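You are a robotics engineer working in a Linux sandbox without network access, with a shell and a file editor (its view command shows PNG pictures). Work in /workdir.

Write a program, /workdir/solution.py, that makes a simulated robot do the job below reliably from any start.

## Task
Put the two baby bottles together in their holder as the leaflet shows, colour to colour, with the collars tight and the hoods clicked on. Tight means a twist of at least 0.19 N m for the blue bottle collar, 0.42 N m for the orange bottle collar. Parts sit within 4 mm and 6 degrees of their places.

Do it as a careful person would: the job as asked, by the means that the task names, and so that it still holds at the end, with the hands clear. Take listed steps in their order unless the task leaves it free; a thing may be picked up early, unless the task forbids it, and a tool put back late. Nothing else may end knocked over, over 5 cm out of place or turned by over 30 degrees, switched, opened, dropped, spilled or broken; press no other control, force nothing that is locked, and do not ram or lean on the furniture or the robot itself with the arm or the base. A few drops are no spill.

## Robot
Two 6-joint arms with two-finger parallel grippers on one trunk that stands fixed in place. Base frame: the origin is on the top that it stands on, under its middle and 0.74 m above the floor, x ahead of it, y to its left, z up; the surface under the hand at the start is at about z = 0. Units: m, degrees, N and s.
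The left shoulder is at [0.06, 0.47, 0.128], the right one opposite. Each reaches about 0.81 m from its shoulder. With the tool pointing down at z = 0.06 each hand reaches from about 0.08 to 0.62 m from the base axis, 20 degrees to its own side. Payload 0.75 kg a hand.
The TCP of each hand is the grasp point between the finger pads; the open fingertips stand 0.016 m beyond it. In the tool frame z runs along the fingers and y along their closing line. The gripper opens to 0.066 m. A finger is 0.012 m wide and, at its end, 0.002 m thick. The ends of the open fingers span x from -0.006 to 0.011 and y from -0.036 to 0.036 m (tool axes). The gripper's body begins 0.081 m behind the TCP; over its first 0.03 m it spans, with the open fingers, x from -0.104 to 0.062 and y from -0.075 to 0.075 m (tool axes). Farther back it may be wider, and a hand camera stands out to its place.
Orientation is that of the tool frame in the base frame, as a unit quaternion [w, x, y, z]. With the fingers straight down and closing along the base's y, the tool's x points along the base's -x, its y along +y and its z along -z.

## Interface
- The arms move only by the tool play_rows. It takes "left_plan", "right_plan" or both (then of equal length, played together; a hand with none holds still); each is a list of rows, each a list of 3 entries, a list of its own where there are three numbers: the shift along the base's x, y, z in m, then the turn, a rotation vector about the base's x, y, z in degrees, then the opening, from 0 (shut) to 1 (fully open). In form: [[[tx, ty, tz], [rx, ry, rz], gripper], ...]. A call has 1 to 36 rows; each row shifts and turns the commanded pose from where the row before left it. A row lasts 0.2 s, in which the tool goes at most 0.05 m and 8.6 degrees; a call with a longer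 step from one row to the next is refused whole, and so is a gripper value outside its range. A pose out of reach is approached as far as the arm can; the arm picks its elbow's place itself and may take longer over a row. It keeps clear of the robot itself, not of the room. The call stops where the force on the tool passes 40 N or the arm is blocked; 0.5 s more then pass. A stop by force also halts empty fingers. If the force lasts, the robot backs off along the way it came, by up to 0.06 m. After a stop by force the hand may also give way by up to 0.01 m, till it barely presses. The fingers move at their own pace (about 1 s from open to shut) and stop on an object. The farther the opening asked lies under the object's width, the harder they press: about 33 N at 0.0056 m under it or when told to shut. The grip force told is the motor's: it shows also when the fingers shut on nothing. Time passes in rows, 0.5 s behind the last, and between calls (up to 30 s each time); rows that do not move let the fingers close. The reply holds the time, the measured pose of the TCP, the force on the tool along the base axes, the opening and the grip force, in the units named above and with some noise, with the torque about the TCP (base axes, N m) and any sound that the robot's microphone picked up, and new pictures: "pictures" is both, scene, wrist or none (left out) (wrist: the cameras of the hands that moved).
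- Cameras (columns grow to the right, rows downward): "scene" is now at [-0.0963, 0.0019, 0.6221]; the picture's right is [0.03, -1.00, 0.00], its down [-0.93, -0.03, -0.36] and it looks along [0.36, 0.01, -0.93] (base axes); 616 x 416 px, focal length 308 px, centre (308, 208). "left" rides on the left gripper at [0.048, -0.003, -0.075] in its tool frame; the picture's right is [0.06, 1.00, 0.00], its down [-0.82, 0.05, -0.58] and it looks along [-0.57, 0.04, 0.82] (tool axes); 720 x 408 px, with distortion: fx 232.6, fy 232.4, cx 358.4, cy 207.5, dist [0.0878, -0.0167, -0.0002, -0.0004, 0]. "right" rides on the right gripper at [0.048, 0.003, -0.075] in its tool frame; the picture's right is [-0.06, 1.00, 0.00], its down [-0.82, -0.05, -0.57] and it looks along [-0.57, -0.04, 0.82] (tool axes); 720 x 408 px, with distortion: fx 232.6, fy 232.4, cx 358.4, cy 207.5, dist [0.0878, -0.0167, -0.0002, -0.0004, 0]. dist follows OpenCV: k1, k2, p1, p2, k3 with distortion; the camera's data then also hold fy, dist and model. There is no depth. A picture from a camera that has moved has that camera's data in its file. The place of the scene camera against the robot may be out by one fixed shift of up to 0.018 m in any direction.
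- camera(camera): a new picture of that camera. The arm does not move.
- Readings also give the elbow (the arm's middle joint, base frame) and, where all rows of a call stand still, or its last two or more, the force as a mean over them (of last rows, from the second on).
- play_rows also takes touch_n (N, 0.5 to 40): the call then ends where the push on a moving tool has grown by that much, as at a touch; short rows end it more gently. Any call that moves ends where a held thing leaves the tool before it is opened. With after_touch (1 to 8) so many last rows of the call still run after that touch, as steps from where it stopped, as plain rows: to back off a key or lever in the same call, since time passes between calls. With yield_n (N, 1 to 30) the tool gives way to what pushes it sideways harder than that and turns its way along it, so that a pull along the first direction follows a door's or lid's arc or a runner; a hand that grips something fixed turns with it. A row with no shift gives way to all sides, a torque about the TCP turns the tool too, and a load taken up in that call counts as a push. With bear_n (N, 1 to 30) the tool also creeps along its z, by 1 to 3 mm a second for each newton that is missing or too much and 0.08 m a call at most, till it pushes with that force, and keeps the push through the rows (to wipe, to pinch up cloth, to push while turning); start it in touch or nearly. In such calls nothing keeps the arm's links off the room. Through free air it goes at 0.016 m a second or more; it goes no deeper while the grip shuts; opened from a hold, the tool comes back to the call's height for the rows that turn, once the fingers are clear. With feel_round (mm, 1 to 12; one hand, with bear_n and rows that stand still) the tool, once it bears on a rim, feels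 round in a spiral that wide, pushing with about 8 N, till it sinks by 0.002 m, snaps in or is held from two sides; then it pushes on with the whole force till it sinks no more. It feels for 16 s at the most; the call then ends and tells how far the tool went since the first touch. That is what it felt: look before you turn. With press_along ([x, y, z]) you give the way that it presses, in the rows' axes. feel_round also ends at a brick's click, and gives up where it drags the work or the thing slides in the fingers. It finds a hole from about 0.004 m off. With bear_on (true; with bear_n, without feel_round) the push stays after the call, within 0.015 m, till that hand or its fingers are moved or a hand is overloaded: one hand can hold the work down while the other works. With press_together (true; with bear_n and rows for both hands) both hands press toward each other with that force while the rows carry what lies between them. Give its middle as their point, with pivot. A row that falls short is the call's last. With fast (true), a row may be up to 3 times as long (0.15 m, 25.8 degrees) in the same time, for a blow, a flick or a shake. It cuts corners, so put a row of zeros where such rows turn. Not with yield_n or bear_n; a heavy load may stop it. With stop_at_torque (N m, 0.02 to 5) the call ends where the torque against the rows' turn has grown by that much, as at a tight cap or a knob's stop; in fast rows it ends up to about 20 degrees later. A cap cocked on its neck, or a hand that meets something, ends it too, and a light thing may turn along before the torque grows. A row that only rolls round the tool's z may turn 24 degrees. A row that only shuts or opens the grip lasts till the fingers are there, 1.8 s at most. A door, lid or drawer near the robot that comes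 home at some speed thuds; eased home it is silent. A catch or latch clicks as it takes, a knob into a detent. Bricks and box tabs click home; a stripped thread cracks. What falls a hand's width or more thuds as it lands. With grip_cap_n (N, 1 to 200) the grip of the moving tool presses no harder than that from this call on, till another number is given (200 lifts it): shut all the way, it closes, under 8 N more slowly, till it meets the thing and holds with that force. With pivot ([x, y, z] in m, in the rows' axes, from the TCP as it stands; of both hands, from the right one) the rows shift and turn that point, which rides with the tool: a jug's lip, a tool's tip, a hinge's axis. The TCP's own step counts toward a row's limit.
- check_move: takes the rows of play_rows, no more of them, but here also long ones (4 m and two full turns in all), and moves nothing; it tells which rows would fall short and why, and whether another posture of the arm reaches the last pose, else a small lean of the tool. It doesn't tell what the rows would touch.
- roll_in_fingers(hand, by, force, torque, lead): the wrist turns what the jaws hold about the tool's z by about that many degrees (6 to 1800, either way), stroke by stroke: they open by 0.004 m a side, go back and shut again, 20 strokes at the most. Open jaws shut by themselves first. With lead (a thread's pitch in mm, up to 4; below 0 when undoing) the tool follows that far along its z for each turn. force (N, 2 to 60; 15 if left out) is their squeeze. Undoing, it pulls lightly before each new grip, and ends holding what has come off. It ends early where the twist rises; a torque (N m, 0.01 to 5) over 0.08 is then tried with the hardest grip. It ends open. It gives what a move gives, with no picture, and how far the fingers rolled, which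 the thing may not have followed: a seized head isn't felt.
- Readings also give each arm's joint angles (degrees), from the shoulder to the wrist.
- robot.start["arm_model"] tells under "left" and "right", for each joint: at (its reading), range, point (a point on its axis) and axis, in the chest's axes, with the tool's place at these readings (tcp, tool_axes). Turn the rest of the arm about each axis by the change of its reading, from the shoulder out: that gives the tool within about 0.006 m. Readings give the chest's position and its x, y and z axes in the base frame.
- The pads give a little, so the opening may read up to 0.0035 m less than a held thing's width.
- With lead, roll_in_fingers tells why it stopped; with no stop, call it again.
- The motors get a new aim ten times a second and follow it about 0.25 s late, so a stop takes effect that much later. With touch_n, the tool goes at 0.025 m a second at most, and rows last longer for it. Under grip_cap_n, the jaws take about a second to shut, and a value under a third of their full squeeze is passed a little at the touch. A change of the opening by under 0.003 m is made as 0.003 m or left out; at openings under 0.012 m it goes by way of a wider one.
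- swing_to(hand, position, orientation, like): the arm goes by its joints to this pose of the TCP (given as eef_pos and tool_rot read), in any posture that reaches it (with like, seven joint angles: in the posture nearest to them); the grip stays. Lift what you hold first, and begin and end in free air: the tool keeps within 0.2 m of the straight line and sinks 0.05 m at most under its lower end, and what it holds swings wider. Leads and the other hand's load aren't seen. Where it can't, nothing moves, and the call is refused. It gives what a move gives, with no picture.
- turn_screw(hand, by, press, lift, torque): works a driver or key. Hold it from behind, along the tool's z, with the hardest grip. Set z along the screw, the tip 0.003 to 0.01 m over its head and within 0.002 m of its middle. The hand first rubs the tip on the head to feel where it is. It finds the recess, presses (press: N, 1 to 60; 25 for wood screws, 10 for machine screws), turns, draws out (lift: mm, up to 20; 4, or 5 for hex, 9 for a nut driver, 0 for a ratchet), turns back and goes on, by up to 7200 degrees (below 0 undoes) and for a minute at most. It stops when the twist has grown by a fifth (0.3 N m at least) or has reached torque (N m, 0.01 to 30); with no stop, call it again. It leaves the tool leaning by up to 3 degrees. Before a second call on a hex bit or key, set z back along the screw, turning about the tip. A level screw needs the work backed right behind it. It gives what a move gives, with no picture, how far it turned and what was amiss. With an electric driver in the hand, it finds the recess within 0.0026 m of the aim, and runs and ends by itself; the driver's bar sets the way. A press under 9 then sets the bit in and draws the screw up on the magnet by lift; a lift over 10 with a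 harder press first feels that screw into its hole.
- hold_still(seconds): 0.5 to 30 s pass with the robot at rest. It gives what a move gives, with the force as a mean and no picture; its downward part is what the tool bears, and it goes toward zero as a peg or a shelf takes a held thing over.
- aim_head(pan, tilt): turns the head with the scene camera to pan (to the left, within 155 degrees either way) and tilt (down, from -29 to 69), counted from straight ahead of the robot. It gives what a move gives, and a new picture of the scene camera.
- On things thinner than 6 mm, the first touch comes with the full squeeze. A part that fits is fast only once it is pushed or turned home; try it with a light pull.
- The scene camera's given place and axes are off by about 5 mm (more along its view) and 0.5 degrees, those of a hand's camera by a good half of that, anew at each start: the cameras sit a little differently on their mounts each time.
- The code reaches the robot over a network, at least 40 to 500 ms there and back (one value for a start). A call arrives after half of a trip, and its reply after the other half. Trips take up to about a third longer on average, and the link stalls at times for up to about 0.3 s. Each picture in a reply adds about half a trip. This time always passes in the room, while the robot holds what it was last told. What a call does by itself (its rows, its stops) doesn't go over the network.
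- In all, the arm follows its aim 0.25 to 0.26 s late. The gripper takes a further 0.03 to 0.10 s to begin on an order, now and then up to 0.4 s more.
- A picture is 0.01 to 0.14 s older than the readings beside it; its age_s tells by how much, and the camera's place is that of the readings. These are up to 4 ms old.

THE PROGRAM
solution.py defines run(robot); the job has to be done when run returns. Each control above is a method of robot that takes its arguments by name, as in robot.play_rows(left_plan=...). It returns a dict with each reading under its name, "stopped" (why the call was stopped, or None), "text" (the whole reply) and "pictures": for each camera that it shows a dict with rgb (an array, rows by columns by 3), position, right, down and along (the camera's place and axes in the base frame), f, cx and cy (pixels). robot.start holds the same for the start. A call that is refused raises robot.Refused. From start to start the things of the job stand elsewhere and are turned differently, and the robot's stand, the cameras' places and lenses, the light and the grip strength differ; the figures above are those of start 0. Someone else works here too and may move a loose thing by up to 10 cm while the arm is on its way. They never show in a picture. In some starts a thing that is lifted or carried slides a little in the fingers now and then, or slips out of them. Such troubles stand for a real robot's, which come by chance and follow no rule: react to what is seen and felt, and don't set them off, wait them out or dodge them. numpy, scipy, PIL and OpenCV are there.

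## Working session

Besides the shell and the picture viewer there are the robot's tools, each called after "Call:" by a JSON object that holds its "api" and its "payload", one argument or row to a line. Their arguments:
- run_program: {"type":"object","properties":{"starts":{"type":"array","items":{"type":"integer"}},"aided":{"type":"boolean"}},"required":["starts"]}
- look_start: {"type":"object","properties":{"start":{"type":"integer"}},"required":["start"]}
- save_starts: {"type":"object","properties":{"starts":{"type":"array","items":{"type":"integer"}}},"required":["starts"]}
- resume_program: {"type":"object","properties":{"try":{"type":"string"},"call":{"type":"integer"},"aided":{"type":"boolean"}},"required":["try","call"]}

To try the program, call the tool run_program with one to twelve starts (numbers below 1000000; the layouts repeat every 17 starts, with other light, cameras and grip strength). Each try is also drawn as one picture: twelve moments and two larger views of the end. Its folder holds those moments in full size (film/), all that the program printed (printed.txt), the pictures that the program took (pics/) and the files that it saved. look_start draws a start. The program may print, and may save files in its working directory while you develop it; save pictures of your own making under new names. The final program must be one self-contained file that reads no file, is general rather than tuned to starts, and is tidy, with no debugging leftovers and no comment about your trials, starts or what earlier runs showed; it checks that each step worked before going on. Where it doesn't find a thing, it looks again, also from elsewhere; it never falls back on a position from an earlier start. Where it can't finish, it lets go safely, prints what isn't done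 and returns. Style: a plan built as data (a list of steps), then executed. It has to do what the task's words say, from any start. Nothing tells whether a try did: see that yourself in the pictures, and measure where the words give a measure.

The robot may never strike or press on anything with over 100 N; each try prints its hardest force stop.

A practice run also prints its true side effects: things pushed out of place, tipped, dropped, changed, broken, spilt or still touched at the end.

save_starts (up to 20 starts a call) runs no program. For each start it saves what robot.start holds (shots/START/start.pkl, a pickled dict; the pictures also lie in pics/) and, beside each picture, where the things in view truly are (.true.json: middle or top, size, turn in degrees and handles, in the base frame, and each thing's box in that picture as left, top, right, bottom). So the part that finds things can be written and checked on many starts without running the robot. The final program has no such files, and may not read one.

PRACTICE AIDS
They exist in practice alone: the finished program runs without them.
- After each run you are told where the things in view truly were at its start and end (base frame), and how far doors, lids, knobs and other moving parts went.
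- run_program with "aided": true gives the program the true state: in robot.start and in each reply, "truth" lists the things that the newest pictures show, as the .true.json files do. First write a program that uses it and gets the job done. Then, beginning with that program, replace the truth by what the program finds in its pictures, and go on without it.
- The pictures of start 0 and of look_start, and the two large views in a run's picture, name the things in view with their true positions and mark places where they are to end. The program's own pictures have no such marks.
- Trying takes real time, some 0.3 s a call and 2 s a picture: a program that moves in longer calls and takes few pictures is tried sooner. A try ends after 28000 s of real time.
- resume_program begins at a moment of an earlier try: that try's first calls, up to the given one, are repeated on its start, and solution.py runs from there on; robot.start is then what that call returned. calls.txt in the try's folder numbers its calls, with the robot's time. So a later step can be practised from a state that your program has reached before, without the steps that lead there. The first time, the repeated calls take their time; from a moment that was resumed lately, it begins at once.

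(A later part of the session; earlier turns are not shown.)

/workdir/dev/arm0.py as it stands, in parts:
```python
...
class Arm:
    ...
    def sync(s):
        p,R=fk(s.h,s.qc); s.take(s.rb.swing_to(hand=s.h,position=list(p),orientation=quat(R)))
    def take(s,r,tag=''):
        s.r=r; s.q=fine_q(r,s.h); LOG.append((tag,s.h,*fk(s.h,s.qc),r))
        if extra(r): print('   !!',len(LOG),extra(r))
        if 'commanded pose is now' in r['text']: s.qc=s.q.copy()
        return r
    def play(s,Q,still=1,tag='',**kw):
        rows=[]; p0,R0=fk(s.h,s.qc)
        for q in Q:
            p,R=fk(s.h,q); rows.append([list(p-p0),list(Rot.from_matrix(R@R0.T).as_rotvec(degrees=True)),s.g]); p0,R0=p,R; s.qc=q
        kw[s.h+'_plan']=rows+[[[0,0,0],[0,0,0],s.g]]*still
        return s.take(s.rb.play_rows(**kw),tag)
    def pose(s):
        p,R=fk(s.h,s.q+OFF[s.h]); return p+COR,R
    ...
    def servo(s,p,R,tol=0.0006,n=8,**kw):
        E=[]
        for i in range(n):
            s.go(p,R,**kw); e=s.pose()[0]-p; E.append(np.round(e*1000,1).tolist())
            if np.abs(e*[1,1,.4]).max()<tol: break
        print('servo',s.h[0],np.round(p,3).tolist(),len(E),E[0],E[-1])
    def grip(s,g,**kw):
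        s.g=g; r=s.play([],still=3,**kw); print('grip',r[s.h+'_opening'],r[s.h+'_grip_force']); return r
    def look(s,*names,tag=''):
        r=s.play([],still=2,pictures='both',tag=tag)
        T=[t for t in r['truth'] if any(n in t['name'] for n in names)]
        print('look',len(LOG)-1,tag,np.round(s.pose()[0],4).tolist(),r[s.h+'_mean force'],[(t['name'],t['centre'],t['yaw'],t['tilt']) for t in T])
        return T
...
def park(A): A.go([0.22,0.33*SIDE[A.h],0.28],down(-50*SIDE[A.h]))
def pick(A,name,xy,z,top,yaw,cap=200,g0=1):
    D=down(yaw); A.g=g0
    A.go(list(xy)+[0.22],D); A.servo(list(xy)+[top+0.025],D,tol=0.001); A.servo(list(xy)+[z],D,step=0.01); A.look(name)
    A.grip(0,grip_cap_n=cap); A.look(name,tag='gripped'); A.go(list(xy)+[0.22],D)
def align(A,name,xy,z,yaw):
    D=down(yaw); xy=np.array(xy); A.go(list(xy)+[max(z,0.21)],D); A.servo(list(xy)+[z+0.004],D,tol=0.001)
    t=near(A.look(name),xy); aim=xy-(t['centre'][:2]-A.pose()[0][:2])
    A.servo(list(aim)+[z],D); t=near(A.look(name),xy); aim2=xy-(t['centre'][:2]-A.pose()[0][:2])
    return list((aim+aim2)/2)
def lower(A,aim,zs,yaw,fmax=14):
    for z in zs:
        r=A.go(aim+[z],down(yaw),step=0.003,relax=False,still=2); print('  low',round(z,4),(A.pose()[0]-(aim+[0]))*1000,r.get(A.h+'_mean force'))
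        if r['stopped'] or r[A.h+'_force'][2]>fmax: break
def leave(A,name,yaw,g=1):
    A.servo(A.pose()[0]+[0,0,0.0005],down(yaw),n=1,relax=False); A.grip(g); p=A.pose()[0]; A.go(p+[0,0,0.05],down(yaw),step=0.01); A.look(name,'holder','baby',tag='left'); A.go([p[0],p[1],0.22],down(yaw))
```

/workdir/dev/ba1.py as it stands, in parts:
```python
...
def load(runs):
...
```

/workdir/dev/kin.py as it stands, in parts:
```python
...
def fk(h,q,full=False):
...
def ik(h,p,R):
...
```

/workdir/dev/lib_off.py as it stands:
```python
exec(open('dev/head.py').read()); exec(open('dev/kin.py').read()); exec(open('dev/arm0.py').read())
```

```bash
cd /workdir; head -46 runs/008*/printed.txt; tail -2 runs/008*/calls.txt
```

```text
servo l [0.117, 0.133, 0.14] 1 [-0.5, -0.5, 0.9] [-0.5, -0.5, 0.9]
servo l [0.117, 0.133, 0.092] 1 [-0.3, 0.5, 0.7] [-0.3, 0.5, 0.7]
look 6  [0.1167, 0.1334, 0.0927] [-0.76, 5.33, -1.34] [('blue baby bottle', [0.117, 0.133, 0.058], 179.0, 0)]
grip 0.0522 32.8
look 8 gripped [0.1167, 0.1333, 0.0928] [-0.48, 0.24, 0.83] [('blue baby bottle', [0.118, 0.133, 0.058], 179.0, 0)]
servo l [0.134, 0.011, 0.131] 1 [-0.6, 0.1, 0.0] [-0.6, 0.1, 0.0]
look 12  [0.1336, 0.011, 0.1312] [-1.14, 7.23, -2.37] [('blue baby bottle', [0.134, 0.01, 0.095], 178.0, 0)]
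servo l [0.134, 0.012, 0.127] 1 [-0.6, 0.0, 0.2] [-0.6, 0.0, 0.2]
look 14  [0.1332, 0.012, 0.1273] [-0.83, 5.07, -2.01] [('blue baby bottle', [0.134, 0.011, 0.091], 178.0, 0)]
  low 0.12 [ -0.11  -1.36 120.42] [-0.13, -1.08, 3.95]
  low 0.112 [ -0.15  -0.96 112.88] [-0.06, -1.17, 4.11]
  low 0.106 [ -0.01  -1.58 107.02] [-0.13, -1.0, 4.59]
  low 0.1 [-0.05 -1.32 99.84] [-0.17, -0.89, 4.1]
  low 0.096 [-0.03 -1.81 99.5 ] [0.37, -3.18, 10.78]
  low 0.092 [-0.2  -2.04 99.45] [0.32, -3.2, 15.89]
servo l [0.133, 0.01, 0.1] 1 [-0.1, 1.8, -0.4] [-0.1, 1.8, -0.4]
grip 0.0659 0.0
look 24 left [0.1333, 0.0115, 0.1495] [-0.64, 2.77, -4.22] [('bottle holder', [0.133, -0.05, 0.015], -91.0, 0), ('blue baby bottle', [0.134, 0.012, 0.064], 179.0, 0), ('orange baby bottle', [0.24, -0.238, 0.058], 61.0, 0)]
servo r [0.24, -0.238, 0.14] 3 [1.1, 1.4, 2.0] [0.3, 0.7, 0.6]
servo r [0.24, -0.238, 0.092] 1 [0.1, 0.4, 0.5] [0.1, 0.4, 0.5]
look 32  [0.2401, -0.2376, 0.0924] [1.15, 0.97, 1.31] [('orange baby bottle', [0.24, -0.238, 0.058], 61.0, 0)]
grip 0.0529 33.2
look 34 gripped [0.24, -0.2376, 0.0924] [0.9, 0.15, 2.62] [('orange baby bottle', [0.239, -0.238, 0.058], 61.0, 0)]
servo r [0.132, -0.109, 0.131] 1 [-0.0, -1.0, -0.6] [-0.0, -1.0, -0.6]
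look 38  [0.1324, -0.1101, 0.1305] [-0.75, -1.27, -1.38] [('orange baby bottle', [0.131, -0.112, 0.096], 61.0, 0)]
servo r [0.134, -0.107, 0.127] 3 [-0.4, 0.6, 1.1] [-0.2, 0.5, -1.4]
look 42  [0.1336, -0.1066, 0.1257] [-0.27, -2.0, -2.87] [('orange baby bottle', [0.132, -0.109, 0.091], 61.0, 0)]
  low 0.12 [ -0.14   1.09 119.44] [0.04, 1.62, 4.72]
  low 0.112 [ -0.03   0.62 111.34] [-0.1, 1.86, 4.84]
  low 0.106 [  0.18   0.74 106.03] [0.11, 1.38, 4.31]
  low 0.1 [-0.11  0.51 99.61] [0.51, 1.45, 4.75]
  low 0.096 [ 0.11  1.04 98.26] [0.74, 2.04, 12.84]
  low 0.092 [ 0.22  1.32 97.96] [-0.69, 0.03, 17.8]
servo r [0.134, -0.106, 0.098] 1 [0.1, -0.2, -0.2] [0.1, -0.2, -0.2]
grip 0.0659 0.1
look 52 left [0.1346, -0.1058, 0.1489] [-0.52, -2.04, -3.63] [('bottle holder', [0.134, -0.049, 0.015], -91.0, 0), ('blue baby bottle', [0.134, 0.012, 0.064], 179.0, 0), ('orange baby bottle', [0.132, -0.109, 0.064], 61.0, 0)]
look 55  [0.2202, -0.3302, 0.2797] [2.06, 2.01, 1.39] [('orange baby bottle', [0.132, -0.109, 0.064], 61.0, 0)]
servo r [0.157, -0.336, 0.075] 1 [0.0, -0.0, -0.8] [0.0, -0.0, -0.8]
   !! 59 ['stopped in row 4 (right hand): the force on the tool passed its limit at 47 N (the readings are from after the stop); the commanded pose is now the measured one']
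   !! 60 ['stopped in row 4 (right hand): the force on the tool passed its limit at 40 N (the readings are from after the stop); the commanded pose is now the measured one']
   !! 61 ['stopped in row 4 (right hand): the force on the tool passed its limit at 48 N (the readings are from after the stop); the commanded pose is now the measured one']
   !! 62 ['stopped in row 4 (right hand): the force on the tool passed its limit at 46 N (the readings are from after the stop); the commanded pose is now the measured one']
   !! 63 ['stopped in row 4 (right hand): the force on the tool passed its limit at 43 N (the readings are from after the stop); the commanded pose is now the measured one']
   !! 64 ['stopped in row 4 (right hand): the force on the tool passed its limit at 42 N (the readings are from after the stop); the commanded pose is now the measured one']
   !! 65 ['stopped in row 4 (right hand): the force on the tool passed its limit at 40 N (the readings are from after the stop); the commanded pose is now the measured one']
   !! 66 ['stopped in row 5 (right hand): the force on the tool passed its limit at 40 N (the readings are from after the stop); the commanded pose is now the measured one']
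75 142.9 s play_rows
76 144.0 s play_rows
```

```bash
cd /workdir && cat > dev/exp7.py <<'EOF'
def main(rb,L,R):
    L.sync();R.sync()
    so=[0.132,-0.109]; sb=[0.134,0.012]
    pick(R,'ring',[0.157,-0.336],0.055,0.05,0)
    aim=align(R,'ring',so,0.137,89)
    lower(R,aim,[.13,.124,.12,.116,.112,.108,.104],89,fmax=9)
    leave(R,'ring',89)
    for A,t,s,yaw in((R,[0.014,-0.147],so,89),(L,[0.097,0.241],sb,-85)):
        pick(A,'teat',t,0.026,0.041,yaw if A is L else 20,cap=10)
        aim=align(A,'teat',s,0.152,yaw)
        lower(A,aim,[.148,.145,.142,.139],yaw,fmax=8)
        A.look('teat')
        leave(A,'teat',yaw); park(A)
EOF
cat dev/head.py dev/kin.py dev/arm0.py dev/exp7.py > solution.py
```

```text
(no output)
```

Call:
{"api": "resume_program", "payload": {
  "try": "runs/008_start0",
  "call": 56,
  "aided": true
}}

```text
start 0: the program ran to its end; ended at 281 s after 90 calls; force stops 0; side effects: none; picture: runs/009_start0/film.png
truly, at the start (base frame, m): bottle holder middle [0.133, -0.049, 0.015], turned -91.0 degrees; blue baby bottle middle [0.117, 0.133, 0.058], turned 179.0 degrees; bottle teat middle [0.097, 0.241, 0.021], turned 99.0 degrees; orange baby bottle middle [0.24, -0.238, 0.058], turned 61.0 degrees; bottle teat middle [0.014, -0.147, 0.021], turned 0.0 degrees; orange handle ring middle [0.157, -0.336, 0.025], turned -180.0 degrees; blue bottle collar middle [0.245, -0.15, 0.009], turned -111.0 degrees; blue bottle hood middle [0.247, 0.182, 0.022], turned 15.0 degrees; orange bottle collar middle [0.151, 0.319, 0.009], turned -113.0 degrees; orange bottle hood middle [-0.003, -0.253, 0.022], turned 128.0 degrees; leaflet middle [0.405, -0.119, 0.133], turned -88.0 degrees; mug middle [0.48, 0.47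, 0.048], turned -50.0 degrees
truly, at the end (base frame, m): bottle holder middle [0.134, -0.049, 0.015], turned -91.0 degrees; blue baby bottle middle [0.134, 0.012, 0.064], turned 179.0 degrees; bottle teat middle [0.134, 0.013, 0.137], turned 99.0 degrees; orange baby bottle middle [0.132, -0.109, 0.064], turned 62.0 degrees; bottle teat middle [0.132, -0.108, 0.137], turned 69.0 degrees; orange handle ring middle [0.132, -0.108, 0.085], turned -91.0 degrees; blue bottle collar middle [0.245, -0.15, 0.009], turned -111.0 degrees; blue bottle hood middle [0.247, 0.182, 0.022], turned 15.0 degrees; orange bottle collar middle [0.151, 0.319, 0.009], turned -113.0 degrees; orange bottle hood middle [-0.003, -0.253, 0.022], turned 128.0 degrees; leaflet middle [0.405, -0.119, 0.133], turned -88.0 degrees; mug middle [0.48, 0.47, 0.048], turned -50.0 degrees
133, -0.109, 0.146], 69.0, 0)]
  low 0.148 [  0.84   0.29 147.96] [0.61, 2.04, 5.01]
  low 0.145 [  0.73   0.17 144.17] [0.43, 1.5, 4.65]
  low 0.142 [  0.95   0.68 141.83] [1.11, 1.53, 6.42]
  low 0.139 [  0.89   1.67 141.73] [1.7, 8.93, 8.23]
look 54  [0.1344, -0.1075, 0.1417] [1.49, 8.36, 7.96] [('bottle teat', [0.097, 0.241, 0.021], 99.0, 0), ('bottle teat', [0.133, -0.107, 0.137], 69.0, 0)]
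servo r [0.134, -0.107, 0.142] 1 [0.4, 0.9, -0.2] [0.4, 0.9, -0.2]
grip 0.0659 0.1
look 58 left [0.1352, -0.1047, 0.1932] [0.51, 1.41, -1.48] [('bottle holder', [0.134, -0.049, 0.015], -91.0, 0), ('blue baby bottle', [0.134, 0.012, 0.064], 179.0, 0), ('bottle teat', [0.097, 0.241, 0.021], 99.0, 0), ('orange baby bottle', [0.132, -0.109, 0.064], 62.0, 0), ('bottle teat', [0.132, -0.108, 0.137], 69.0, 0)]
servo l [0.097, 0.241, 0.066] 1 [-0.8, -0.8, 0.5] [-0.8, -0.8, 0.5]
servo l [0.097, 0.241, 0.026] 2 [-0.0, -0.6, 1.7] [-0.4, 0.3, -0.3]
look 65  [0.0966, 0.2414, 0.0257] [-0.2, -0.89, 0.45] [('bottle teat', [0.097, 0.241, 0.021], 99.0, 0), ('bottle teat', [0.132, -0.108, 0.137], 69.0, 0)]
grip 0.0234 7.9
look 67 gripped [0.0965, 0.2417, 0.0259] [0.62, -4.76, 0.24] [('bottle teat', [0.099, 0.241, 0.021], 100.0, 0), ('bottle teat', [0.132, -0.108, 0.137], 69.0, 0)]
servo l [0.134, 0.012, 0.156] 1 [-0.1, -0.8, -1.7] [-0.1, -0.8, -1.7]
look 71  [0.134, 0.0113, 0.1543] [0.29, -4.11, 0.44] [('bottle teat', [0.134, 0.009, 0.148], 99.0, 0), ('bottle teat', [0.132, -0.108, 0.137], 69.0, 0)]
servo l [0.134, 0.014, 0.152] 6 [0.8, -0.2, -2.8] [-0.2, 0.4, 0.9]
look 78  [0.1338, 0.0147, 0.1529] [-0.87, 3.44, -1.21] [('bottle teat', [0.134, 0.012, 0.147], 99.0, 0), ('bottle teat', [0.132, -0.108, 0.137], 69.0, 0)]
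  low 0.148 [ -0.03  -1.01 148.15] [0.05, -0.93, 4.36]
  low 0.145 [  0.17  -0.11 145.79] [2.45, -16.81, 1.34]
  low 0.142 [  0.01  -0.08 142.89] [-1.18, 6.73, 3.23]
  low 0.139 [  0.01  -0.08 142.8 ] [-0.05, 3.31, 7.7]
look 83  [0.1339, 0.0143, 0.1428] [0.13, 2.75, 8.77] [('bottle teat', [0.135, 0.012, 0.137], 99.0, 0), ('bottle teat', [0.132, -0.108, 0.137], 69.0, 0)]
servo l [0.134, 0.014, 0.143] 1 [-0.1, 1.0, -0.0] [-0.1, 1.0, -0.0]
grip 0.0659 0.1
look 87 left [0.1344, 0.0139, 0.1944] [2.26, -14.44, 3.92] [('bottle holder', [0.134, -0.049, 0.015], -91.0, 0), ('blue baby bottle', [0.134, 0.012, 0.064], 179.0, 0), ('bottle teat', [0.134, 0.013, 0.137], 99.0, 0), ('orange baby bottle', [0.132, -0.109, 0.064], 62.0, 0), ('bottle teat', [0.132, -0.108, 0.137], 69.0, 0)]
```

```bash
cd /workdir; head -32 runs/009*/printed.txt | cut -c1-330; tail -2 runs/009*/calls.txt
```

```text
servo r [0.157, -0.336, 0.075] 1 [0.1, 0.5, 0.2] [0.1, 0.5, 0.2]
servo r [0.157, -0.336, 0.055] 4 [0.7, 0.1, 3.4] [0.4, -0.4, 1.1]
look 8  [0.1575, -0.3363, 0.0561] [-1.69, -1.06, -2.57] [('orange handle ring', [0.157, -0.336, 0.025], -180.0, 0)]
grip 0.0508 33.1
look 10 gripped [0.1575, -0.3361, 0.0564] [0.11, -0.76, -0.15] [('orange handle ring', [0.157, -0.337, 0.025], -180.0, 1)]
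servo r [0.132, -0.109, 0.141] 2 [1.5, 1.6, -0.0] [0.3, 0.5, 1.6]
look 15  [0.1323, -0.1085, 0.1426] [1.16, 5.81, 0.62] [('orange handle ring', [0.13, -0.11, 0.112], -91.0, 1)]
servo r [0.134, -0.107, 0.137] 2 [0.1, -1.7, 1.4] [0.2, -0.4, 0.6]
look 18  [0.1345, -0.1079, 0.1376] [-0.5, -0.65, -0.64] [('orange handle ring', [0.132, -0.109, 0.107], -91.0, 1)]
  low 0.13 [ -0.01   0.77 131.1 ] [0.94, 1.8, 4.62]
  low 0.124 [  0.04   0.83 124.45] [0.23, 1.86, 4.59]
  low 0.12 [ -0.02   1.05 120.54] [0.79, 1.92, 4.45]
  low 0.116 [  0.11   1.41 117.  ] [0.52, 1.15, 4.75]
  low 0.112 [  0.84   2.01 115.18] [0.93, 5.5, 11.49]
servo r [0.135, -0.106, 0.116] 1 [0.0, -0.5, 1.0] [0.0, -0.5, 1.0]
grip 0.0659 0.2
look 27 left [0.1351, -0.1055, 0.1691] [1.5, 5.42, 1.17] [('bottle holder', [0.134, -0.049, 0.015], -91.0, 0), ('blue baby bottle', [0.134, 0.012, 0.064], 179.0, 0), ('orange baby bottle', [0.132, -0.109, 0.064], 62.0, 0), ('orange handle ring', [0.132, -0.109, 0.085], -91.0, 0)]
servo r [0.014, -0.147, 0.066] 3 [0.6, -3.6, 0.1] [0.2, 0.1, 0.2]
servo r [0.014, -0.147, 0.026] 4 [-0.5, -1.7, -0.0] [0.5, 0.0, -0.2]
look 37  [0.0145, -0.1471, 0.0258] [-0.47, 3.78, 0.02] [('bottle teat', [0.097, 0.241, 0.021], 99.0, 0), ('bottle teat', [0.014, -0.147, 0.021], 0.0, 0)]
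grip 0.0241 7.5
look 39 gripped [0.0127, -0.1472, 0.0257] [-0.6, 3.67, -0.1] [('bottle teat', [0.097, 0.241, 0.021], 99.0, 0), ('bottle teat', [0.014, -0.149, 0.021], 0.0, 0)]
servo r [0.132, -0.109, 0.156] 4 [0.8, 2.8, 0.2] [0.0, -0.1, -0.2]
look 46  [0.132, -0.1091, 0.1559] [0.16, -1.9, -3.1] [('bottle teat', [0.097, 0.241, 0.021], 99.0, 0), ('bottle teat', [0.13, -0.109, 0.151], 69.0, 0)]
servo r [0.134, -0.109, 0.152] 2 [-0.1, 0.4, -2.5] [0.2, -0.1, -0.5]
look 49  [0.1342, -0.1092, 0.1516] [1.21, 4.42, -1.05] [('bottle teat', [0.097, 0.241, 0.021], 99.0, 0), ('bottle teat', [0.133, -0.109, 0.146], 69.0, 0)]
  low 0.148 [  0.84   0.29 147.96] [0.61, 2.04, 5.01]
  low 0.145 [  0.73   0.17 144.17] [0.43, 1.5, 4.65]
  low 0.142 [  0.95   0.68 141.83] [1.11, 1.53, 6.42]
  low 0.139 [  0.89   1.67 141.73] [1.7, 8.93, 8.23]
look 54  [0.1344, -0.1075, 0.1417] [1.49, 8.36, 7.96] [('bottle teat', [0.097, 0.241, 0.021], 99.0, 0), ('bottle teat', [0.133, -0.107, 0.137], 69.0, 0)]
servo r [0.134, -0.107, 0.142] 1 [0.4, 0.9, -0.2] [0.4, 0.9, -0.2]
145 276.6 s play_rows
146 280.9 s play_rows
```

```bash
cd /workdir
cat > dev/exp8.py <<'EOF'
def st(A,*n):
    return A.look(*n)
def main(rb,L,R):
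    L.sync();R.sync()
    so=[0.132,-0.109]; sb=[0.134,0.012]; A=R; n='blue bottle collar'
    pick(A,n,[0.245,-0.15],0.019,0.017,90)
    aim=align(A,n,sb,0.152,170)
    lower(A,aim,[.148,.144,.141,.138,.135,.132,.129],170,fmax=8)
    A.look(n,'blue baby','holder')
    for k in range(8):
        r=A.play([A.qc+np.array([0,0,0,0,0,7.5*(i+1)]) for i in range(4)],still=2,stop_at_torque=0.3); print(r['right_ft_torque'],r['right_opening'])
        A.look(n,'blue baby','holder')
        if r['stopped']: break
EOF
cat dev/head.py dev/kin.py dev/arm0.py dev/exp8.py > solution.py
```

```text
(no output)
```

Call:
{"api": "resume_program", "payload": {
  "try": "runs/009_start0",
  "call": 146,
  "aided": true
}}

```text
start 0: the program ran to its end; ended at 367 s after 51 calls; force stops 0; side effects: bb blue collar is still touched; picture: runs/010_start0/film.png
truly, at the start (base frame, m): bottle holder middle [0.133, -0.049, 0.015], turned -91.0 degrees; blue baby bottle middle [0.117, 0.133, 0.058], turned 179.0 degrees; bottle teat middle [0.097, 0.241, 0.021], turned 99.0 degrees; orange baby bottle middle [0.24, -0.238, 0.058], turned 61.0 degrees; bottle teat middle [0.014, -0.147, 0.021], turned 0.0 degrees; orange handle ring middle [0.157, -0.336, 0.025], turned -180.0 degrees; blue bottle collar middle [0.245, -0.15, 0.009], turned -111.0 degrees; blue bottle hood middle [0.247, 0.182, 0.022], turned 15.0 degrees; orange bottle collar middle [0.151, 0.319, 0.009], turned -113.0 degrees; orange bottle hood middle [-0.003, -0.253, 0.022], turned 128.0 degrees; leaflet middle [0.405, -0.119, 0.133], turned -88.0 degrees; mug middle [0.48, 0.47, 0.048], turned -50.0 degrees
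truly, at the end (base frame, m): bottle holder middle [0.133, -0.048, 0.015], turned -91.0 degrees; blue baby bottle middle [0.135, 0.013, 0.063], turned 174.0 degrees; bottle teat middle [0.135, 0.013, 0.137], turned 101.0 degrees; orange baby bottle middle [0.132, -0.108, 0.064], turned 62.0 degrees; bottle teat middle [0.132, -0.107, 0.137], turned 69.0 degrees; orange handle ring middle [0.132, -0.108, 0.085], turned -91.0 degrees; blue bottle collar middle [0.135, 0.013, 0.124], turned 89.0 degrees; blue bottle hood middle [0.247, 0.182, 0.022], turned 15.0 degrees; orange bottle collar middle [0.151, 0.319, 0.009], turned -113.0 degrees; orange bottle hood middle [-0.003, -0.253, 0.022], turned 128.0 degrees; leaflet middle [0.405, -0.119, 0.133], turned -88.0 degrees; mug middle [0.48, 0.47, 0.048], turned -50.0 degrees
3.57] [0.47, 2.26, 4.66]
  low 0.141 [  0.14   0.23 143.25] [0.44, 3.59, 3.29]
  low 0.138 [  0.35   0.55 136.96] [0.3, 2.11, 4.61]
  low 0.135 [  0.44   0.59 136.58] [2.0, 14.98, 3.06]
  low 0.132 [  0.46   0.03 136.52] [1.94, 15.25, 6.28]
  low 0.129 [  0.65   0.31 136.22] [-0.13, -2.07, 12.09]
look 34  [0.1373, 0.0144, 0.1362] [-0.49, -3.73, 11.34] [('bottle holder', [0.133, -0.049, 0.015], -91.0, 0), ('blue baby bottle', [0.135, 0.013, 0.063], 179.0, 0), ('blue bottle collar', [0.135, 0.013, 0.127], -31.0, 0)]
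[0.03, -0.08, 0.03] 0.0493
look 36  [0.1374, 0.0146, 0.1358] [-0.88, -5.94, 8.57] [('bottle holder', [0.133, -0.049, 0.015], -91.0, 0), ('blue baby bottle', [0.135, 0.013, 0.063], 178.0, 0), ('blue bottle collar', [0.135, 0.013, 0.126], -61.0, 0)]
[-0.06, -0.15, 0.07] 0.0493
look 38  [0.1378, 0.015, 0.1354] [-0.73, -4.8, 9.16] [('bottle holder', [0.133, -0.049, 0.015], -91.0, 0), ('blue baby bottle', [0.135, 0.013, 0.063], 177.0, 0), ('blue bottle collar', [0.135, 0.013, 0.126], -90.0, 0)]
[0.23, -0.2, 0.05] 0.0493
look 40  [0.1381, 0.0153, 0.1354] [-0.77, -6.54, 8.37] [('bottle holder', [0.133, -0.048, 0.015], -91.0, 0), ('blue baby bottle', [0.135, 0.013, 0.064], 177.0, 1), ('blue bottle collar', [0.136, 0.014, 0.126], -120.0, 1)]
[-0.21, -0.24, 0.0] 0.0493
look 42  [0.1387, 0.015, 0.1351] [0.29, 0.61, 12.04] [('bottle holder', [0.133, -0.048, 0.015], -91.0, 0), ('blue baby bottle', [0.135, 0.013, 0.064], 176.0, 1), ('blue bottle collar', [0.136, 0.013, 0.126], -151.0, 1)]
[-0.21, -0.32, 0.05] 0.0493
look 44  [0.1386, 0.0145, 0.1347] [-0.43, -5.32, 8.63] [('bottle holder', [0.133, -0.048, 0.015], -91.0, 0), ('blue baby bottle', [0.135, 0.013, 0.064], 176.0, 1), ('blue bottle collar', [0.136, 0.013, 0.125], 179.0, 1)]
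[-0.68, -0.13, 0.02] 0.0493
look 46  [0.1377, 0.0143, 0.1341] [0.45, 3.08, 12.63] [('bottle holder', [0.133, -0.048, 0.015], -91.0, 0), ('blue baby bottle', [0.135, 0.013, 0.064], 176.0, 1), ('blue bottle collar', [0.135, 0.013, 0.125], 149.0, 1)]
[0.09, 0.07, 0.05] 0.0493
look 48  [0.1374, 0.0147, 0.1339] [-0.97, -9.65, 5.52] [('bottle holder', [0.133, -0.048, 0.015], -91.0, 0), ('blue baby bottle', [0.135, 0.013, 0.063], 175.0, 0), ('blue bottle collar', [0.135, 0.013, 0.124], 119.0, 0)]
[0.04, 0.16, 0.05] 0.0493
look 50  [0.1373, 0.0151, 0.1336] [-0.14, -3.14, 7.73] [('bottle holder', [0.133, -0.048, 0.015], -91.0, 0), ('blue baby bottle', [0.135, 0.013, 0.063], 174.0, 0), ('blue bottle collar', [0.135, 0.013, 0.124], 89.0, 0)]
```

```bash
cd /workdir; head -16 runs/010*/printed.txt | cut -c1-330; tail -2 runs/010*/calls.txt
```

```text
servo r [0.245, -0.15, 0.042] 5 [-0.3, 1.2, 0.3] [-0.1, 0.1, 0.5]
servo r [0.245, -0.15, 0.019] 4 [1.8, 0.9, 0.3] [-0.2, 0.3, -0.0]
look 12  [0.2448, -0.1499, 0.0189] [3.22, 6.87, -0.99] [('blue bottle collar', [0.245, -0.15, 0.009], -111.0, 0)]
grip 0.0493 32.5
look 14 gripped [0.2447, -0.1501, 0.0189] [2.57, 5.16, 0.37] [('blue bottle collar', [0.243, -0.151, 0.009], -111.0, 0)]
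servo r [0.134, 0.012, 0.156] 5 [0.4, -2.6, -2.2] [0.4, 0.1, 0.4]
look 22  [0.1344, 0.0122, 0.1565] [0.78, 5.03, -0.68] [('blue bottle collar', [0.132, 0.01, 0.147], -31.0, 1)]
servo r [0.136, 0.014, 0.152] 3 [1.1, 1.2, -1.4] [0.5, -0.3, -0.1]
look 26  [0.1369, 0.0139, 0.1519] [0.56, 2.34, -0.34] [('blue bottle collar', [0.134, 0.012, 0.142], -31.0, 0)]
  low 0.148 [  0.5    0.36 148.44] [0.97, 11.23, 3.57]
  low 0.144 [  0.25   0.41 143.57] [0.47, 2.26, 4.66]
  low 0.141 [  0.14   0.23 143.25] [0.44, 3.59, 3.29]
  low 0.138 [  0.35   0.55 136.96] [0.3, 2.11, 4.61]
  low 0.135 [  0.44   0.59 136.58] [2.0, 14.98, 3.06]
  low 0.132 [  0.46   0.03 136.52] [1.94, 15.25, 6.28]
  low 0.129 [  0.65   0.31 136.22] [-0.13, -2.07, 12.09]
196 366.1 s play_rows
197 367.2 s play_rows
```

```bash
cd /workdir && cat > dev/exp9.py <<'EOF'
def main(rb,L,R):
    A=R; n='blue bottle collar'
    for k in range(5):
        r=A.take(rb.roll_in_fingers(hand='right',by=120,force=30,torque=0.3,lead=4)); A.g=min(1,r['right_opening']/0.066)
        print(r['right_ft_torque'],r['right_opening'],r['right_joint angles'],r['time_s'])
        A.look(n,'blue baby','holder')
EOF
cat dev/head.py dev/kin.py dev/arm0.py dev/exp9.py > solution.py
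```

```text
(no output)
```

Call:
{"api": "resume_program", "payload": {
  "try": "runs/010_start0",
  "call": 197,
  "aided": true
}}

```text
start 0: the program ran to its end; ended at 421 s after 10 calls; force stops 0; side effects: none; picture: runs/011_start0/film.png
truly, at the start (base frame, m): bottle holder middle [0.133, -0.049, 0.015], turned -91.0 degrees; blue baby bottle middle [0.117, 0.133, 0.058], turned 179.0 degrees; bottle teat middle [0.097, 0.241, 0.021], turned 99.0 degrees; orange baby bottle middle [0.24, -0.238, 0.058], turned 61.0 degrees; bottle teat middle [0.014, -0.147, 0.021], turned 0.0 degrees; orange handle ring middle [0.157, -0.336, 0.025], turned -180.0 degrees; blue bottle collar middle [0.245, -0.15, 0.009], turned -111.0 degrees; blue bottle hood middle [0.247, 0.182, 0.022], turned 15.0 degrees; orange bottle collar middle [0.151, 0.319, 0.009], turned -113.0 degrees; orange bottle hood middle [-0.003, -0.253, 0.022], turned 128.0 degrees; leaflet middle [0.405, -0.119, 0.133], turned -88.0 degrees; mug middle [0.48, 0.47, 0.048], turned -50.0 degrees
truly, at the end (base frame, m): bottle holder middle [0.133, -0.048, 0.015], turned -91.0 degrees; blue baby bottle middle [0.135, 0.013, 0.064], turned 174.0 degrees; bottle teat middle [0.134, 0.013, 0.137], turned 101.0 degrees; orange baby bottle middle [0.132, -0.108, 0.064], turned 62.0 degrees; bottle teat middle [0.132, -0.107, 0.137], turned 69.0 degrees; orange handle ring middle [0.132, -0.108, 0.085], turned -91.0 degrees; blue bottle collar middle [0.135, 0.013, 0.124], turned 89.0 degrees; blue bottle hood middle [0.247, 0.182, 0.022], turned 15.0 degrees; orange bottle collar middle [0.151, 0.319, 0.009], turned -113.0 degrees; orange bottle hood middle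 [-0.003, -0.253, 0.022], turned 128.0 degrees; leaflet middle [0.405, -0.119, 0.133], turned -88.0 degrees; mug middle [0.48, 0.47, 0.048], turned -50.0 degrees
   !! 1 ['stopped: the force on the tool changed by as much as was asked; the commanded pose is now the measured one', 'fingers rolled: 1.0', 'strokes: 1']
[0.27, -0.08, 0.04] 0.0659 [82.4, 28.2, 0.0, 58.3, -1.8, 93.1, 155.3] 405.2
look 1  [0.137, 0.0152, 0.1836] [-1.54, -11.38, -6.02] [('bottle holder', [0.133, -0.048, 0.015], -91.0, 0), ('blue baby bottle', [0.135, 0.013, 0.064], 174.0, 0), ('blue bottle collar', [0.135, 0.013, 0.124], 89.0, 0)]
   !! 3 ['fingers rolled: 0.0', 'strokes: 0', 'stopped: the jaws are shut, and hold nothing']
[-0.05, -0.09, -0.08] 0.0 [82.4, 28.2, 0.0, 58.2, -1.8, 93.2, 155.3] 409.3
look 3  [0.1369, 0.0151, 0.1837] [-0.62, -0.33, -0.92] [('bottle holder', [0.133, -0.048, 0.015], -91.0, 0), ('blue baby bottle', [0.135, 0.013, 0.064], 174.0, 0), ('blue bottle collar', [0.135, 0.013, 0.124], 89.0, 0)]
   !! 5 ['fingers rolled: 0.0', 'strokes: 0', 'stopped: the jaws are shut, and hold nothing']
[-0.05, -0.05, -0.04] 0.0 [82.4, 28.2, 0.0, 58.2, -1.8, 93.2, 155.3] 412.7
look 5  [0.1369, 0.0151, 0.1839] [-0.19, -0.01, -0.5] [('bottle holder', [0.133, -0.048, 0.015], -91.0, 0), ('blue baby bottle', [0.135, 0.013, 0.064], 174.0, 0), ('blue bottle collar', [0.135, 0.013, 0.124], 89.0, 0)]
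   !! 7 ['fingers rolled: 0.0', 'strokes: 0', 'stopped: the jaws are shut, and hold nothing']
[-0.05, -0.07, -0.01] 0.0 [82.4, 28.1, 0.0, 58.2, -1.8, 93.2, 155.3] 416.2
look 7  [0.137, 0.0151, 0.184] [0.02, 0.25, -0.43] [('bottle holder', [0.133, -0.048, 0.015], -91.0, 0), ('blue baby bottle', [0.135, 0.013, 0.064], 174.0, 0), ('blue bottle collar', [0.135, 0.013, 0.124], 89.0, 0)]
   !! 9 ['fingers rolled: 0.0', 'strokes: 0', 'stopped: the jaws are shut, and hold nothing']
[-0.07, -0.08, -0.03] 0.0 [82.4, 28.1, 0.0, 58.1, -1.7, 93.2, 155.3] 419.7
look 9  [0.137, 0.0152, 0.1841] [-0.11, 0.36, -0.42] [('bottle holder', [0.133, -0.048, 0.015], -91.0, 0), ('blue baby bottle', [0.135, 0.013, 0.064], 174.0, 0), ('blue bottle collar', [0.135, 0.013, 0.124], 89.0, 0)]
```

```bash
cd /workdir
python3 -c "
exec(open('dev/lib_off.py').read())
L=pickle.load(open('runs/010_start0/log.pkl','rb')); l=L[-1]; print('QC=np.array(',ik(l[1],l[2],l[3]).tolist(),')')" > dev/exp9.py
cat >> dev/exp9.py <<'EOF'
def roll(A,by,dz=0,**kw):
    n=int(np.ceil(abs(by)/8)); p,R=fk(A.h,A.qc); Q=[]
    for i in range(n):
        q=ik(A.h,p+[0,0,dz*(i+1)/n],R); q[5]+=by*(i+1)/n; Q.append(q)
    return A.play(Q,**kw)
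def main(rb,L,R):
    A=R; n='blue bottle collar'; A.qc=QC
    roll(A,0.1,0.004); A.grip(1); print(A.pose()[0]); roll(A,-150); roll(A,-150); print(A.pose()[0]); A.servo([0.1373,0.015,0.1335],A.pose()[1]); A.look(n); A.grip(0); A.look(n,'blue baby','holder')
    for k in range(10):
        r=roll(A,30,-0.0003,still=2,stop_at_torque=0.3); print(r['right_ft_torque'],r['right_opening'],(A.qc-A.q)[5])
        A.look(n,'blue baby')
        if r['stopped']: break
EOF
cat dev/head.py dev/kin.py dev/arm0.py dev/exp9.py > solution.py
```

```text
(no output)
```

Call:
{"api": "resume_program", "payload": {
  "try": "runs/010_start0",
  "call": 197,
  "aided": true
}}

```text
start 0: the program ran to its end; ended at 417 s after 28 calls; force stops 0; side effects: bb blue collar is still touched; picture: runs/012_start0/film.png
truly, at the start (base frame, m): bottle holder middle [0.133, -0.049, 0.015], turned -91.0 degrees; blue baby bottle middle [0.117, 0.133, 0.058], turned 179.0 degrees; bottle teat middle [0.097, 0.241, 0.021], turned 99.0 degrees; orange baby bottle middle [0.24, -0.238, 0.058], turned 61.0 degrees; bottle teat middle [0.014, -0.147, 0.021], turned 0.0 degrees; orange handle ring middle [0.157, -0.336, 0.025], turned -180.0 degrees; blue bottle collar middle [0.245, -0.15, 0.009], turned -111.0 degrees; blue bottle hood middle [0.247, 0.182, 0.022], turned 15.0 degrees; orange bottle collar middle [0.151, 0.319, 0.009], turned -113.0 degrees; orange bottle hood middle [-0.003, -0.253, 0.022], turned 128.0 degrees; leaflet middle [0.405, -0.119, 0.133], turned -88.0 degrees; mug middle [0.48, 0.47, 0.048], turned -50.0 degrees
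truly, at the end (base frame, m): bottle holder middle [0.133, -0.048, 0.015], turned -91.0 degrees; blue baby bottle middle [0.136, 0.013, 0.064], turned 26.0 degrees; bottle teat middle [0.136, 0.013, 0.137], turned -48.0 degrees; orange baby bottle middle [0.132, -0.107, 0.064], turned 62.0 degrees; bottle teat middle [0.132, -0.106, 0.137], turned 69.0 degrees; orange handle ring middle [0.132, -0.107, 0.085], turned -91.0 degrees; blue bottle collar middle [0.136, 0.013, 0.123], turned 150.0 degrees; blue bottle hood middle [0.247, 0.182, 0.022], turned 15.0 degrees; orange bottle collar middle [0.151, 0.319, 0.009], turned -113.0 degrees; orange bottle hood middle [-0.003, -0.253, 0.022], turned 128.0 degrees; leaflet middle [0.405, -0.119, 0.133], turned -88.0 degrees; mug middle [0.48, 0.47, 0.048], turned -50.0 degrees
7, 0.015, 0.134] 1 [0.4, 0.5, 0.6] [0.4, 0.5, 0.6]
look 5  [0.1378, 0.0155, 0.1341] [0.42, 1.59, 1.18] [('blue bottle collar', [0.134, 0.011, 0.124], 90.0, 0)]
grip 0.0486 32.7
look 7  [0.1377, 0.0159, 0.1339] [1.15, 8.0, 4.09] [('bottle holder', [0.133, -0.048, 0.015], -91.0, 0), ('blue baby bottle', [0.134, 0.012, 0.064], 174.0, 0), ('blue bottle collar', [0.134, 0.012, 0.124], 90.0, 0)]
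[0.04, 0.04, 0.04] 0.0486 0.5284782912627435
look 9  [0.1372, 0.0153, 0.1341] [0.08, -1.93, -0.21] [('blue baby bottle', [0.133, 0.012, 0.064], 154.0, 0), ('blue bottle collar', [0.133, 0.012, 0.124], 60.0, 0)]
[-0.2, -0.03, 0.0] 0.0486 0.6836313003581864
look 11  [0.1378, 0.0148, 0.1341] [0.36, 1.02, 1.39] [('blue baby bottle', [0.133, 0.012, 0.064], 130.0, 1), ('blue bottle collar', [0.133, 0.013, 0.124], 30.0, 1)]
[-0.48, 0.01, 0.05] 0.0486 0.7588659721067472
look 13  [0.1383, 0.015, 0.1339] [1.1, 7.62, 5.94] [('blue baby bottle', [0.134, 0.014, 0.064], 125.0, 1), ('blue bottle collar', [0.134, 0.014, 0.124], 0.0, 1)]
[-0.24, 0.05, 0.0] 0.0486 0.9184058939441826
look 15  [0.138, 0.0152, 0.1339] [0.03, 1.51, 2.62] [('blue baby bottle', [0.134, 0.014, 0.064], 108.0, 1), ('blue bottle collar', [0.134, 0.015, 0.124], -30.0, 1)]
[-0.18, 0.0, 0.04] 0.0486 0.6982360169480348
look 17  [0.1378, 0.0152, 0.1338] [-0.58, -5.44, 0.33] [('blue baby bottle', [0.135, 0.014, 0.064], 98.0, 1), ('blue bottle collar', [0.135, 0.016, 0.124], -60.0, 1)]
[-0.38, -0.05, 0.02] 0.0486 0.7001919623192236
look 19  [0.1374, 0.0157, 0.1338] [0.6, 3.43, 4.17] [('blue baby bottle', [0.135, 0.014, 0.064], 80.0, 2), ('blue bottle collar', [0.136, 0.015, 0.124], -90.0, 2)]
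[-0.36, -0.02, 0.03] 0.0486 0.7401296095176662
look 21  [0.1374, 0.0159, 0.1336] [0.52, 3.8, 4.62] [('blue baby bottle', [0.135, 0.014, 0.064], 64.0, 2), ('blue bottle collar', [0.137, 0.015, 0.124], -120.0, 2)]
[-0.55, 0.0, -0.01] 0.0486 0.7834186311322355
look 23  [0.1377, 0.0158, 0.1331] [0.42, 6.18, 6.02] [('blue baby bottle', [0.136, 0.014, 0.064], 57.0, 1), ('blue bottle collar', [0.137, 0.014, 0.123], -150.0, 1)]
[-0.5, -0.03, 0.0] 0.0486 0.7236367553720697
look 25  [0.1374, 0.0162, 0.1329] [0.99, 11.38, 7.24] [('blue baby bottle', [0.136, 0.014, 0.064], 38.0, 1), ('blue bottle collar', [0.136, 0.013, 0.123], -180.0, 1)]
[-0.06, 0.01, 0.06] 0.0486 0.553634126334174
look 27  [0.1375, 0.0165, 0.1326] [0.33, 2.5, 2.75] [('blue baby bottle', [0.136, 0.013, 0.064], 26.0, 1), ('blue bottle collar', [0.136, 0.013, 0.123], 150.0, 1)]
```

```bash
cd /workdir
cat > dev/qc.py <<'EOF'
import sys,glob
exec(open('dev/lib_off.py').read())
L=pickle.load(open(glob.glob('runs/%s*'%sys.argv[1])[0]+'/log.pkl','rb')); l=L[int(sys.argv[2])]; print('QC=np.array(',ik(l[1],l[2],l[3]).tolist(),')')
EOF
cat >> dev/arm0.py <<'EOF'
def roll(A,by,dz=0,per=8,**kw):
    n=int(max(np.ceil(abs(by)/per),np.ceil(abs(dz)/0.003))); p,R=fk(A.h,A.qc); Q=[]
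    for i in range(n):
        q=ik(A.h,p+[0,0,dz*(i+1)/n],R); q[5]+=by*(i+1)/n; Q.append(q)
    return A.play(Q,**kw)
def brief(A,*names):
    r=A.rb.camera(camera='scene'); print('    ',[(t['centre'],t['yaw'],t['tilt']) for t in r['truth'] if any(n in t['name'] for n in names)])
EOF
python3 dev/qc.py 010 -1 > dev/exp9.py
cat >> dev/exp9.py <<'EOF'
def main(rb,L,R):
    A=R; n='blue bottle collar'; A.qc=QC
    def back(up):
        roll(A,0.1,up); A.grip(1); a=(A.q[5]+150)/2; roll(A,-a); roll(A,-a); A.servo([0.1373,0.015,0.1325],A.pose()[1]); A.grip(0); brief(A,n,'blue baby','holder')
    def turn(a,dz=0):
        r=roll(A,a,dz,per=5,still=2,stop_at_torque=0.7); print(r['right_ft_torque'][2],r.get('right_mean force'),round((A.qc-A.q)[5],2),A.pose()[0]*1000,end=''); brief(A,n,'blue baby')
    back(0.004); roll(A,0.1,-0.008)
    for k in range(10): turn(30,-0.0002)
    back(0.009); roll(A,0.1,-0.008)
    for k in range(4):
        for j in range(3): turn(20)
        roll(A,0.1,-0.004)
EOF
cat dev/head.py dev/kin.py dev/arm0.py dev/exp9.py > solution.py
```

```text
(no output)
```

Call:
{"api": "resume_program", "payload": {
  "try": "runs/010_start0",
  "call": 197,
  "aided": true
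}}

```text
start 0: the program ran to its end; ended at 461 s after 65 calls; force stops 0; side effects: bb blue collar is still touched; picture: runs/013_start0/film.png
truly, at the start (base frame, m): bottle holder middle [0.133, -0.049, 0.015], turned -91.0 degrees; blue baby bottle middle [0.117, 0.133, 0.058], turned 179.0 degrees; bottle teat middle [0.097, 0.241, 0.021], turned 99.0 degrees; orange baby bottle middle [0.24, -0.238, 0.058], turned 61.0 degrees; bottle teat middle [0.014, -0.147, 0.021], turned 0.0 degrees; orange handle ring middle [0.157, -0.336, 0.025], turned -180.0 degrees; blue bottle collar middle [0.245, -0.15, 0.009], turned -111.0 degrees; blue bottle hood middle [0.247, 0.182, 0.022], turned 15.0 degrees; orange bottle collar middle [0.151, 0.319, 0.009], turned -113.0 degrees; orange bottle hood middle [-0.003, -0.253, 0.022], turned 128.0 degrees; leaflet middle [0.405, -0.119, 0.133], turned -88.0 degrees; mug middle [0.48, 0.47, 0.048], turned -50.0 degrees
truly, at the end (base frame, m): bottle holder middle [0.134, -0.046, 0.015], turned -92.0 degrees; blue baby bottle middle [0.136, 0.015, 0.063], turned 113.0 degrees; bottle teat middle [0.135, 0.015, 0.136], turned 39.0 degrees; orange baby bottle middle [0.132, -0.106, 0.064], turned 61.0 degrees; bottle teat middle [0.132, -0.105, 0.137], turned 69.0 degrees; orange handle ring middle [0.132, -0.106, 0.085], turned -91.0 degrees; blue bottle collar middle [0.136, 0.015, 0.119], turned -90.0 degrees; blue bottle hood middle [0.247, 0.182, 0.022], turned 15.0 degrees; orange bottle collar middle [0.151, 0.319, 0.009], turned -113.0 degrees; orange bottle hood middle [-0.003, -0.253, 0.022], turned 128.0 degrees; leaflet middle [0.405, -0.119, 0.133], turned -88.0 degrees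; mug middle [0.48, 0.47, 0.048], turned -50.0 degrees
, 7.53] 0.76 [138.55  15.09 130.89]     [([0.135, 0.014, 0.064], 172.0, 1), ([0.136, 0.016, 0.123], -60.0, 1)]
0.04 [-0.24, -1.05, 5.63] 0.76 [138.29  15.29 130.58]     [([0.136, 0.014, 0.064], 171.0, 1), ([0.137, 0.015, 0.123], -90.0, 1)]
0.05 [-0.36, -1.77, 5.91] 0.64 [138.06  15.13 130.23]     [([0.136, 0.014, 0.064], 170.0, 1), ([0.137, 0.014, 0.122], -120.0, 2)]
0.0 [-0.17, -1.12, 5.25] 0.67 [137.57  15.02 129.93]     [([0.136, 0.013, 0.064], 169.0, 1), ([0.137, 0.013, 0.122], -150.0, 1)]
0.06 [-0.42, -5.87, 1.78] 0.45 [137.47  15.04 129.62]     [([0.136, 0.013, 0.064], 166.0, 1), ([0.137, 0.012, 0.122], 180.0, 1)]
0.04 [-0.49, -3.62, 2.74] 0.61 [138.    15.19 129.53]     [([0.136, 0.012, 0.064], 149.0, 1), ([0.137, 0.011, 0.121], 150.0, 1)]
grip 0.0655 0.0
servo r [0.137, 0.015, 0.132] 2 [0.6, 1.0, 1.1] [0.4, -0.6, 1.1]
grip 0.0486 33.4
     [([0.133, -0.047, 0.015], -91.0, 0), ([0.136, 0.013, 0.064], 148.0, 0), ([0.136, 0.013, 0.121], 149.0, 0)]
0.06 [0.8, 6.61, 9.23] 0.71 [138.97  15.63 133.84]     [([0.136, 0.014, 0.064], 147.0, 1), ([0.137, 0.014, 0.121], 129.0, 1)]
0.06 [-0.03, 0.72, 5.97] 0.51 [138.5   15.25 133.68]     [([0.136, 0.014, 0.064], 146.0, 1), ([0.137, 0.014, 0.121], 109.0, 1)]
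0.03 [-0.35, -1.2, 4.99] 0.54 [138.27  15.07 133.39]     [([0.136, 0.014, 0.064], 146.0, 1), ([0.136, 0.013, 0.121], 89.0, 1)]
0.06 [-0.42, -2.53, 7.69] 0.64 [137.48  15.72 132.59]     [([0.135, 0.014, 0.063], 145.0, 0), ([0.136, 0.014, 0.12], 70.0, 0)]
-0.01 [-0.56, -3.65, 5.86] 0.65 [137.78  15.84 132.33]     [([0.136, 0.014, 0.063], 144.0, 0), ([0.136, 0.014, 0.12], 50.0, 0)]
0.03 [-0.01, -2.19, 6.68] 0.74 [138.01  16.26 132.08]     [([0.136, 0.014, 0.063], 143.0, 0), ([0.136, 0.014, 0.12], 30.0, 0)]
0.04 [0.59, 6.45, 13.74] 0.97 [138.13  16.97 131.74]     [([0.136, 0.015, 0.063], 142.0, 0), ([0.136, 0.015, 0.119], 10.0, 0)]
0.06 [0.72, 4.08, 12.52] 0.74 [138.93  16.89 131.83]     [([0.136, 0.015, 0.064], 141.0, 1), ([0.136, 0.015, 0.119], -10.0, 1)]
0.06 [-0.98, -5.93, 7.91] 0.72 [139.7   16.25 131.65]     [([0.136, 0.014, 0.064], 140.0, 1), ([0.137, 0.014, 0.119], -30.0, 1)]
0.15 [0.51, 0.58, 14.46] 1.35 [140.65  16.41 131.5 ]     [([0.136, 0.015, 0.064], 139.0, 1), ([0.138, 0.015, 0.119], -50.0, 2)]
0.16 [1.13, 3.33, 16.34] 1.75 [138.94  16.27 130.7 ]     [([0.136, 0.015, 0.063], 132.0, 1), ([0.136, 0.015, 0.119], -69.0, 1)]
0.12 [-0.03, -1.33, 12.53] 1.07 [138.53  16.23 130.3 ]     [([0.136, 0.015, 0.063], 113.0, 0), ([0.136, 0.015, 0.119], -89.0, 0)]
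```

```bash
cd /workdir; head -12 runs/013*/printed.txt | cut -c1-330; tail -2 runs/013*/calls.txt
```

```text
grip 0.0659 0.1
servo r [0.137, 0.015, 0.132] 1 [0.5, -0.0, -0.3] [0.5, -0.0, -0.3]
grip 0.0486 33.4
     [([0.133, -0.048, 0.015], -91.0, 0), ([0.134, 0.011, 0.064], 174.0, 0), ([0.134, 0.011, 0.125], 90.0, 0)]
0.08 [1.33, 7.38, 8.97] 0.67 [139.27  15.84 131.79]     [([0.135, 0.013, 0.063], 174.0, 0), ([0.135, 0.013, 0.124], 60.0, 0)]
0.07 [0.01, -4.44, 5.1] 0.43 [139.55  15.2  131.4 ]     [([0.135, 0.013, 0.063], 173.0, 0), ([0.135, 0.013, 0.123], 30.0, 0)]
0.07 [-1.23, -10.5, 2.56] 0.44 [139.37  14.64 131.11]     [([0.135, 0.014, 0.064], 173.0, 0), ([0.135, 0.014, 0.123], 0.0, 0)]
0.03 [-1.47, -12.5, 1.59] 0.64 [138.97  14.69 131.09]     [([0.135, 0.014, 0.064], 172.0, 1), ([0.135, 0.015, 0.123], -30.0, 1)]
0.01 [0.5, 0.61, 7.53] 0.76 [138.55  15.09 130.89]     [([0.135, 0.014, 0.064], 172.0, 1), ([0.136, 0.016, 0.123], -60.0, 1)]
0.04 [-0.24, -1.05, 5.63] 0.76 [138.29  15.29 130.58]     [([0.136, 0.014, 0.064], 171.0, 1), ([0.137, 0.015, 0.123], -90.0, 1)]
0.05 [-0.36, -1.77, 5.91] 0.64 [138.06  15.13 130.23]     [([0.136, 0.014, 0.064], 170.0, 1), ([0.137, 0.014, 0.122], -120.0, 2)]
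0.0 [-0.17, -1.12, 5.25] 0.67 [137.57  15.02 129.93]     [([0.136, 0.013, 0.064], 169.0, 1), ([0.137, 0.013, 0.122], -150.0, 1)]
261 459.2 s camera
262 460.6 s play_rows
```

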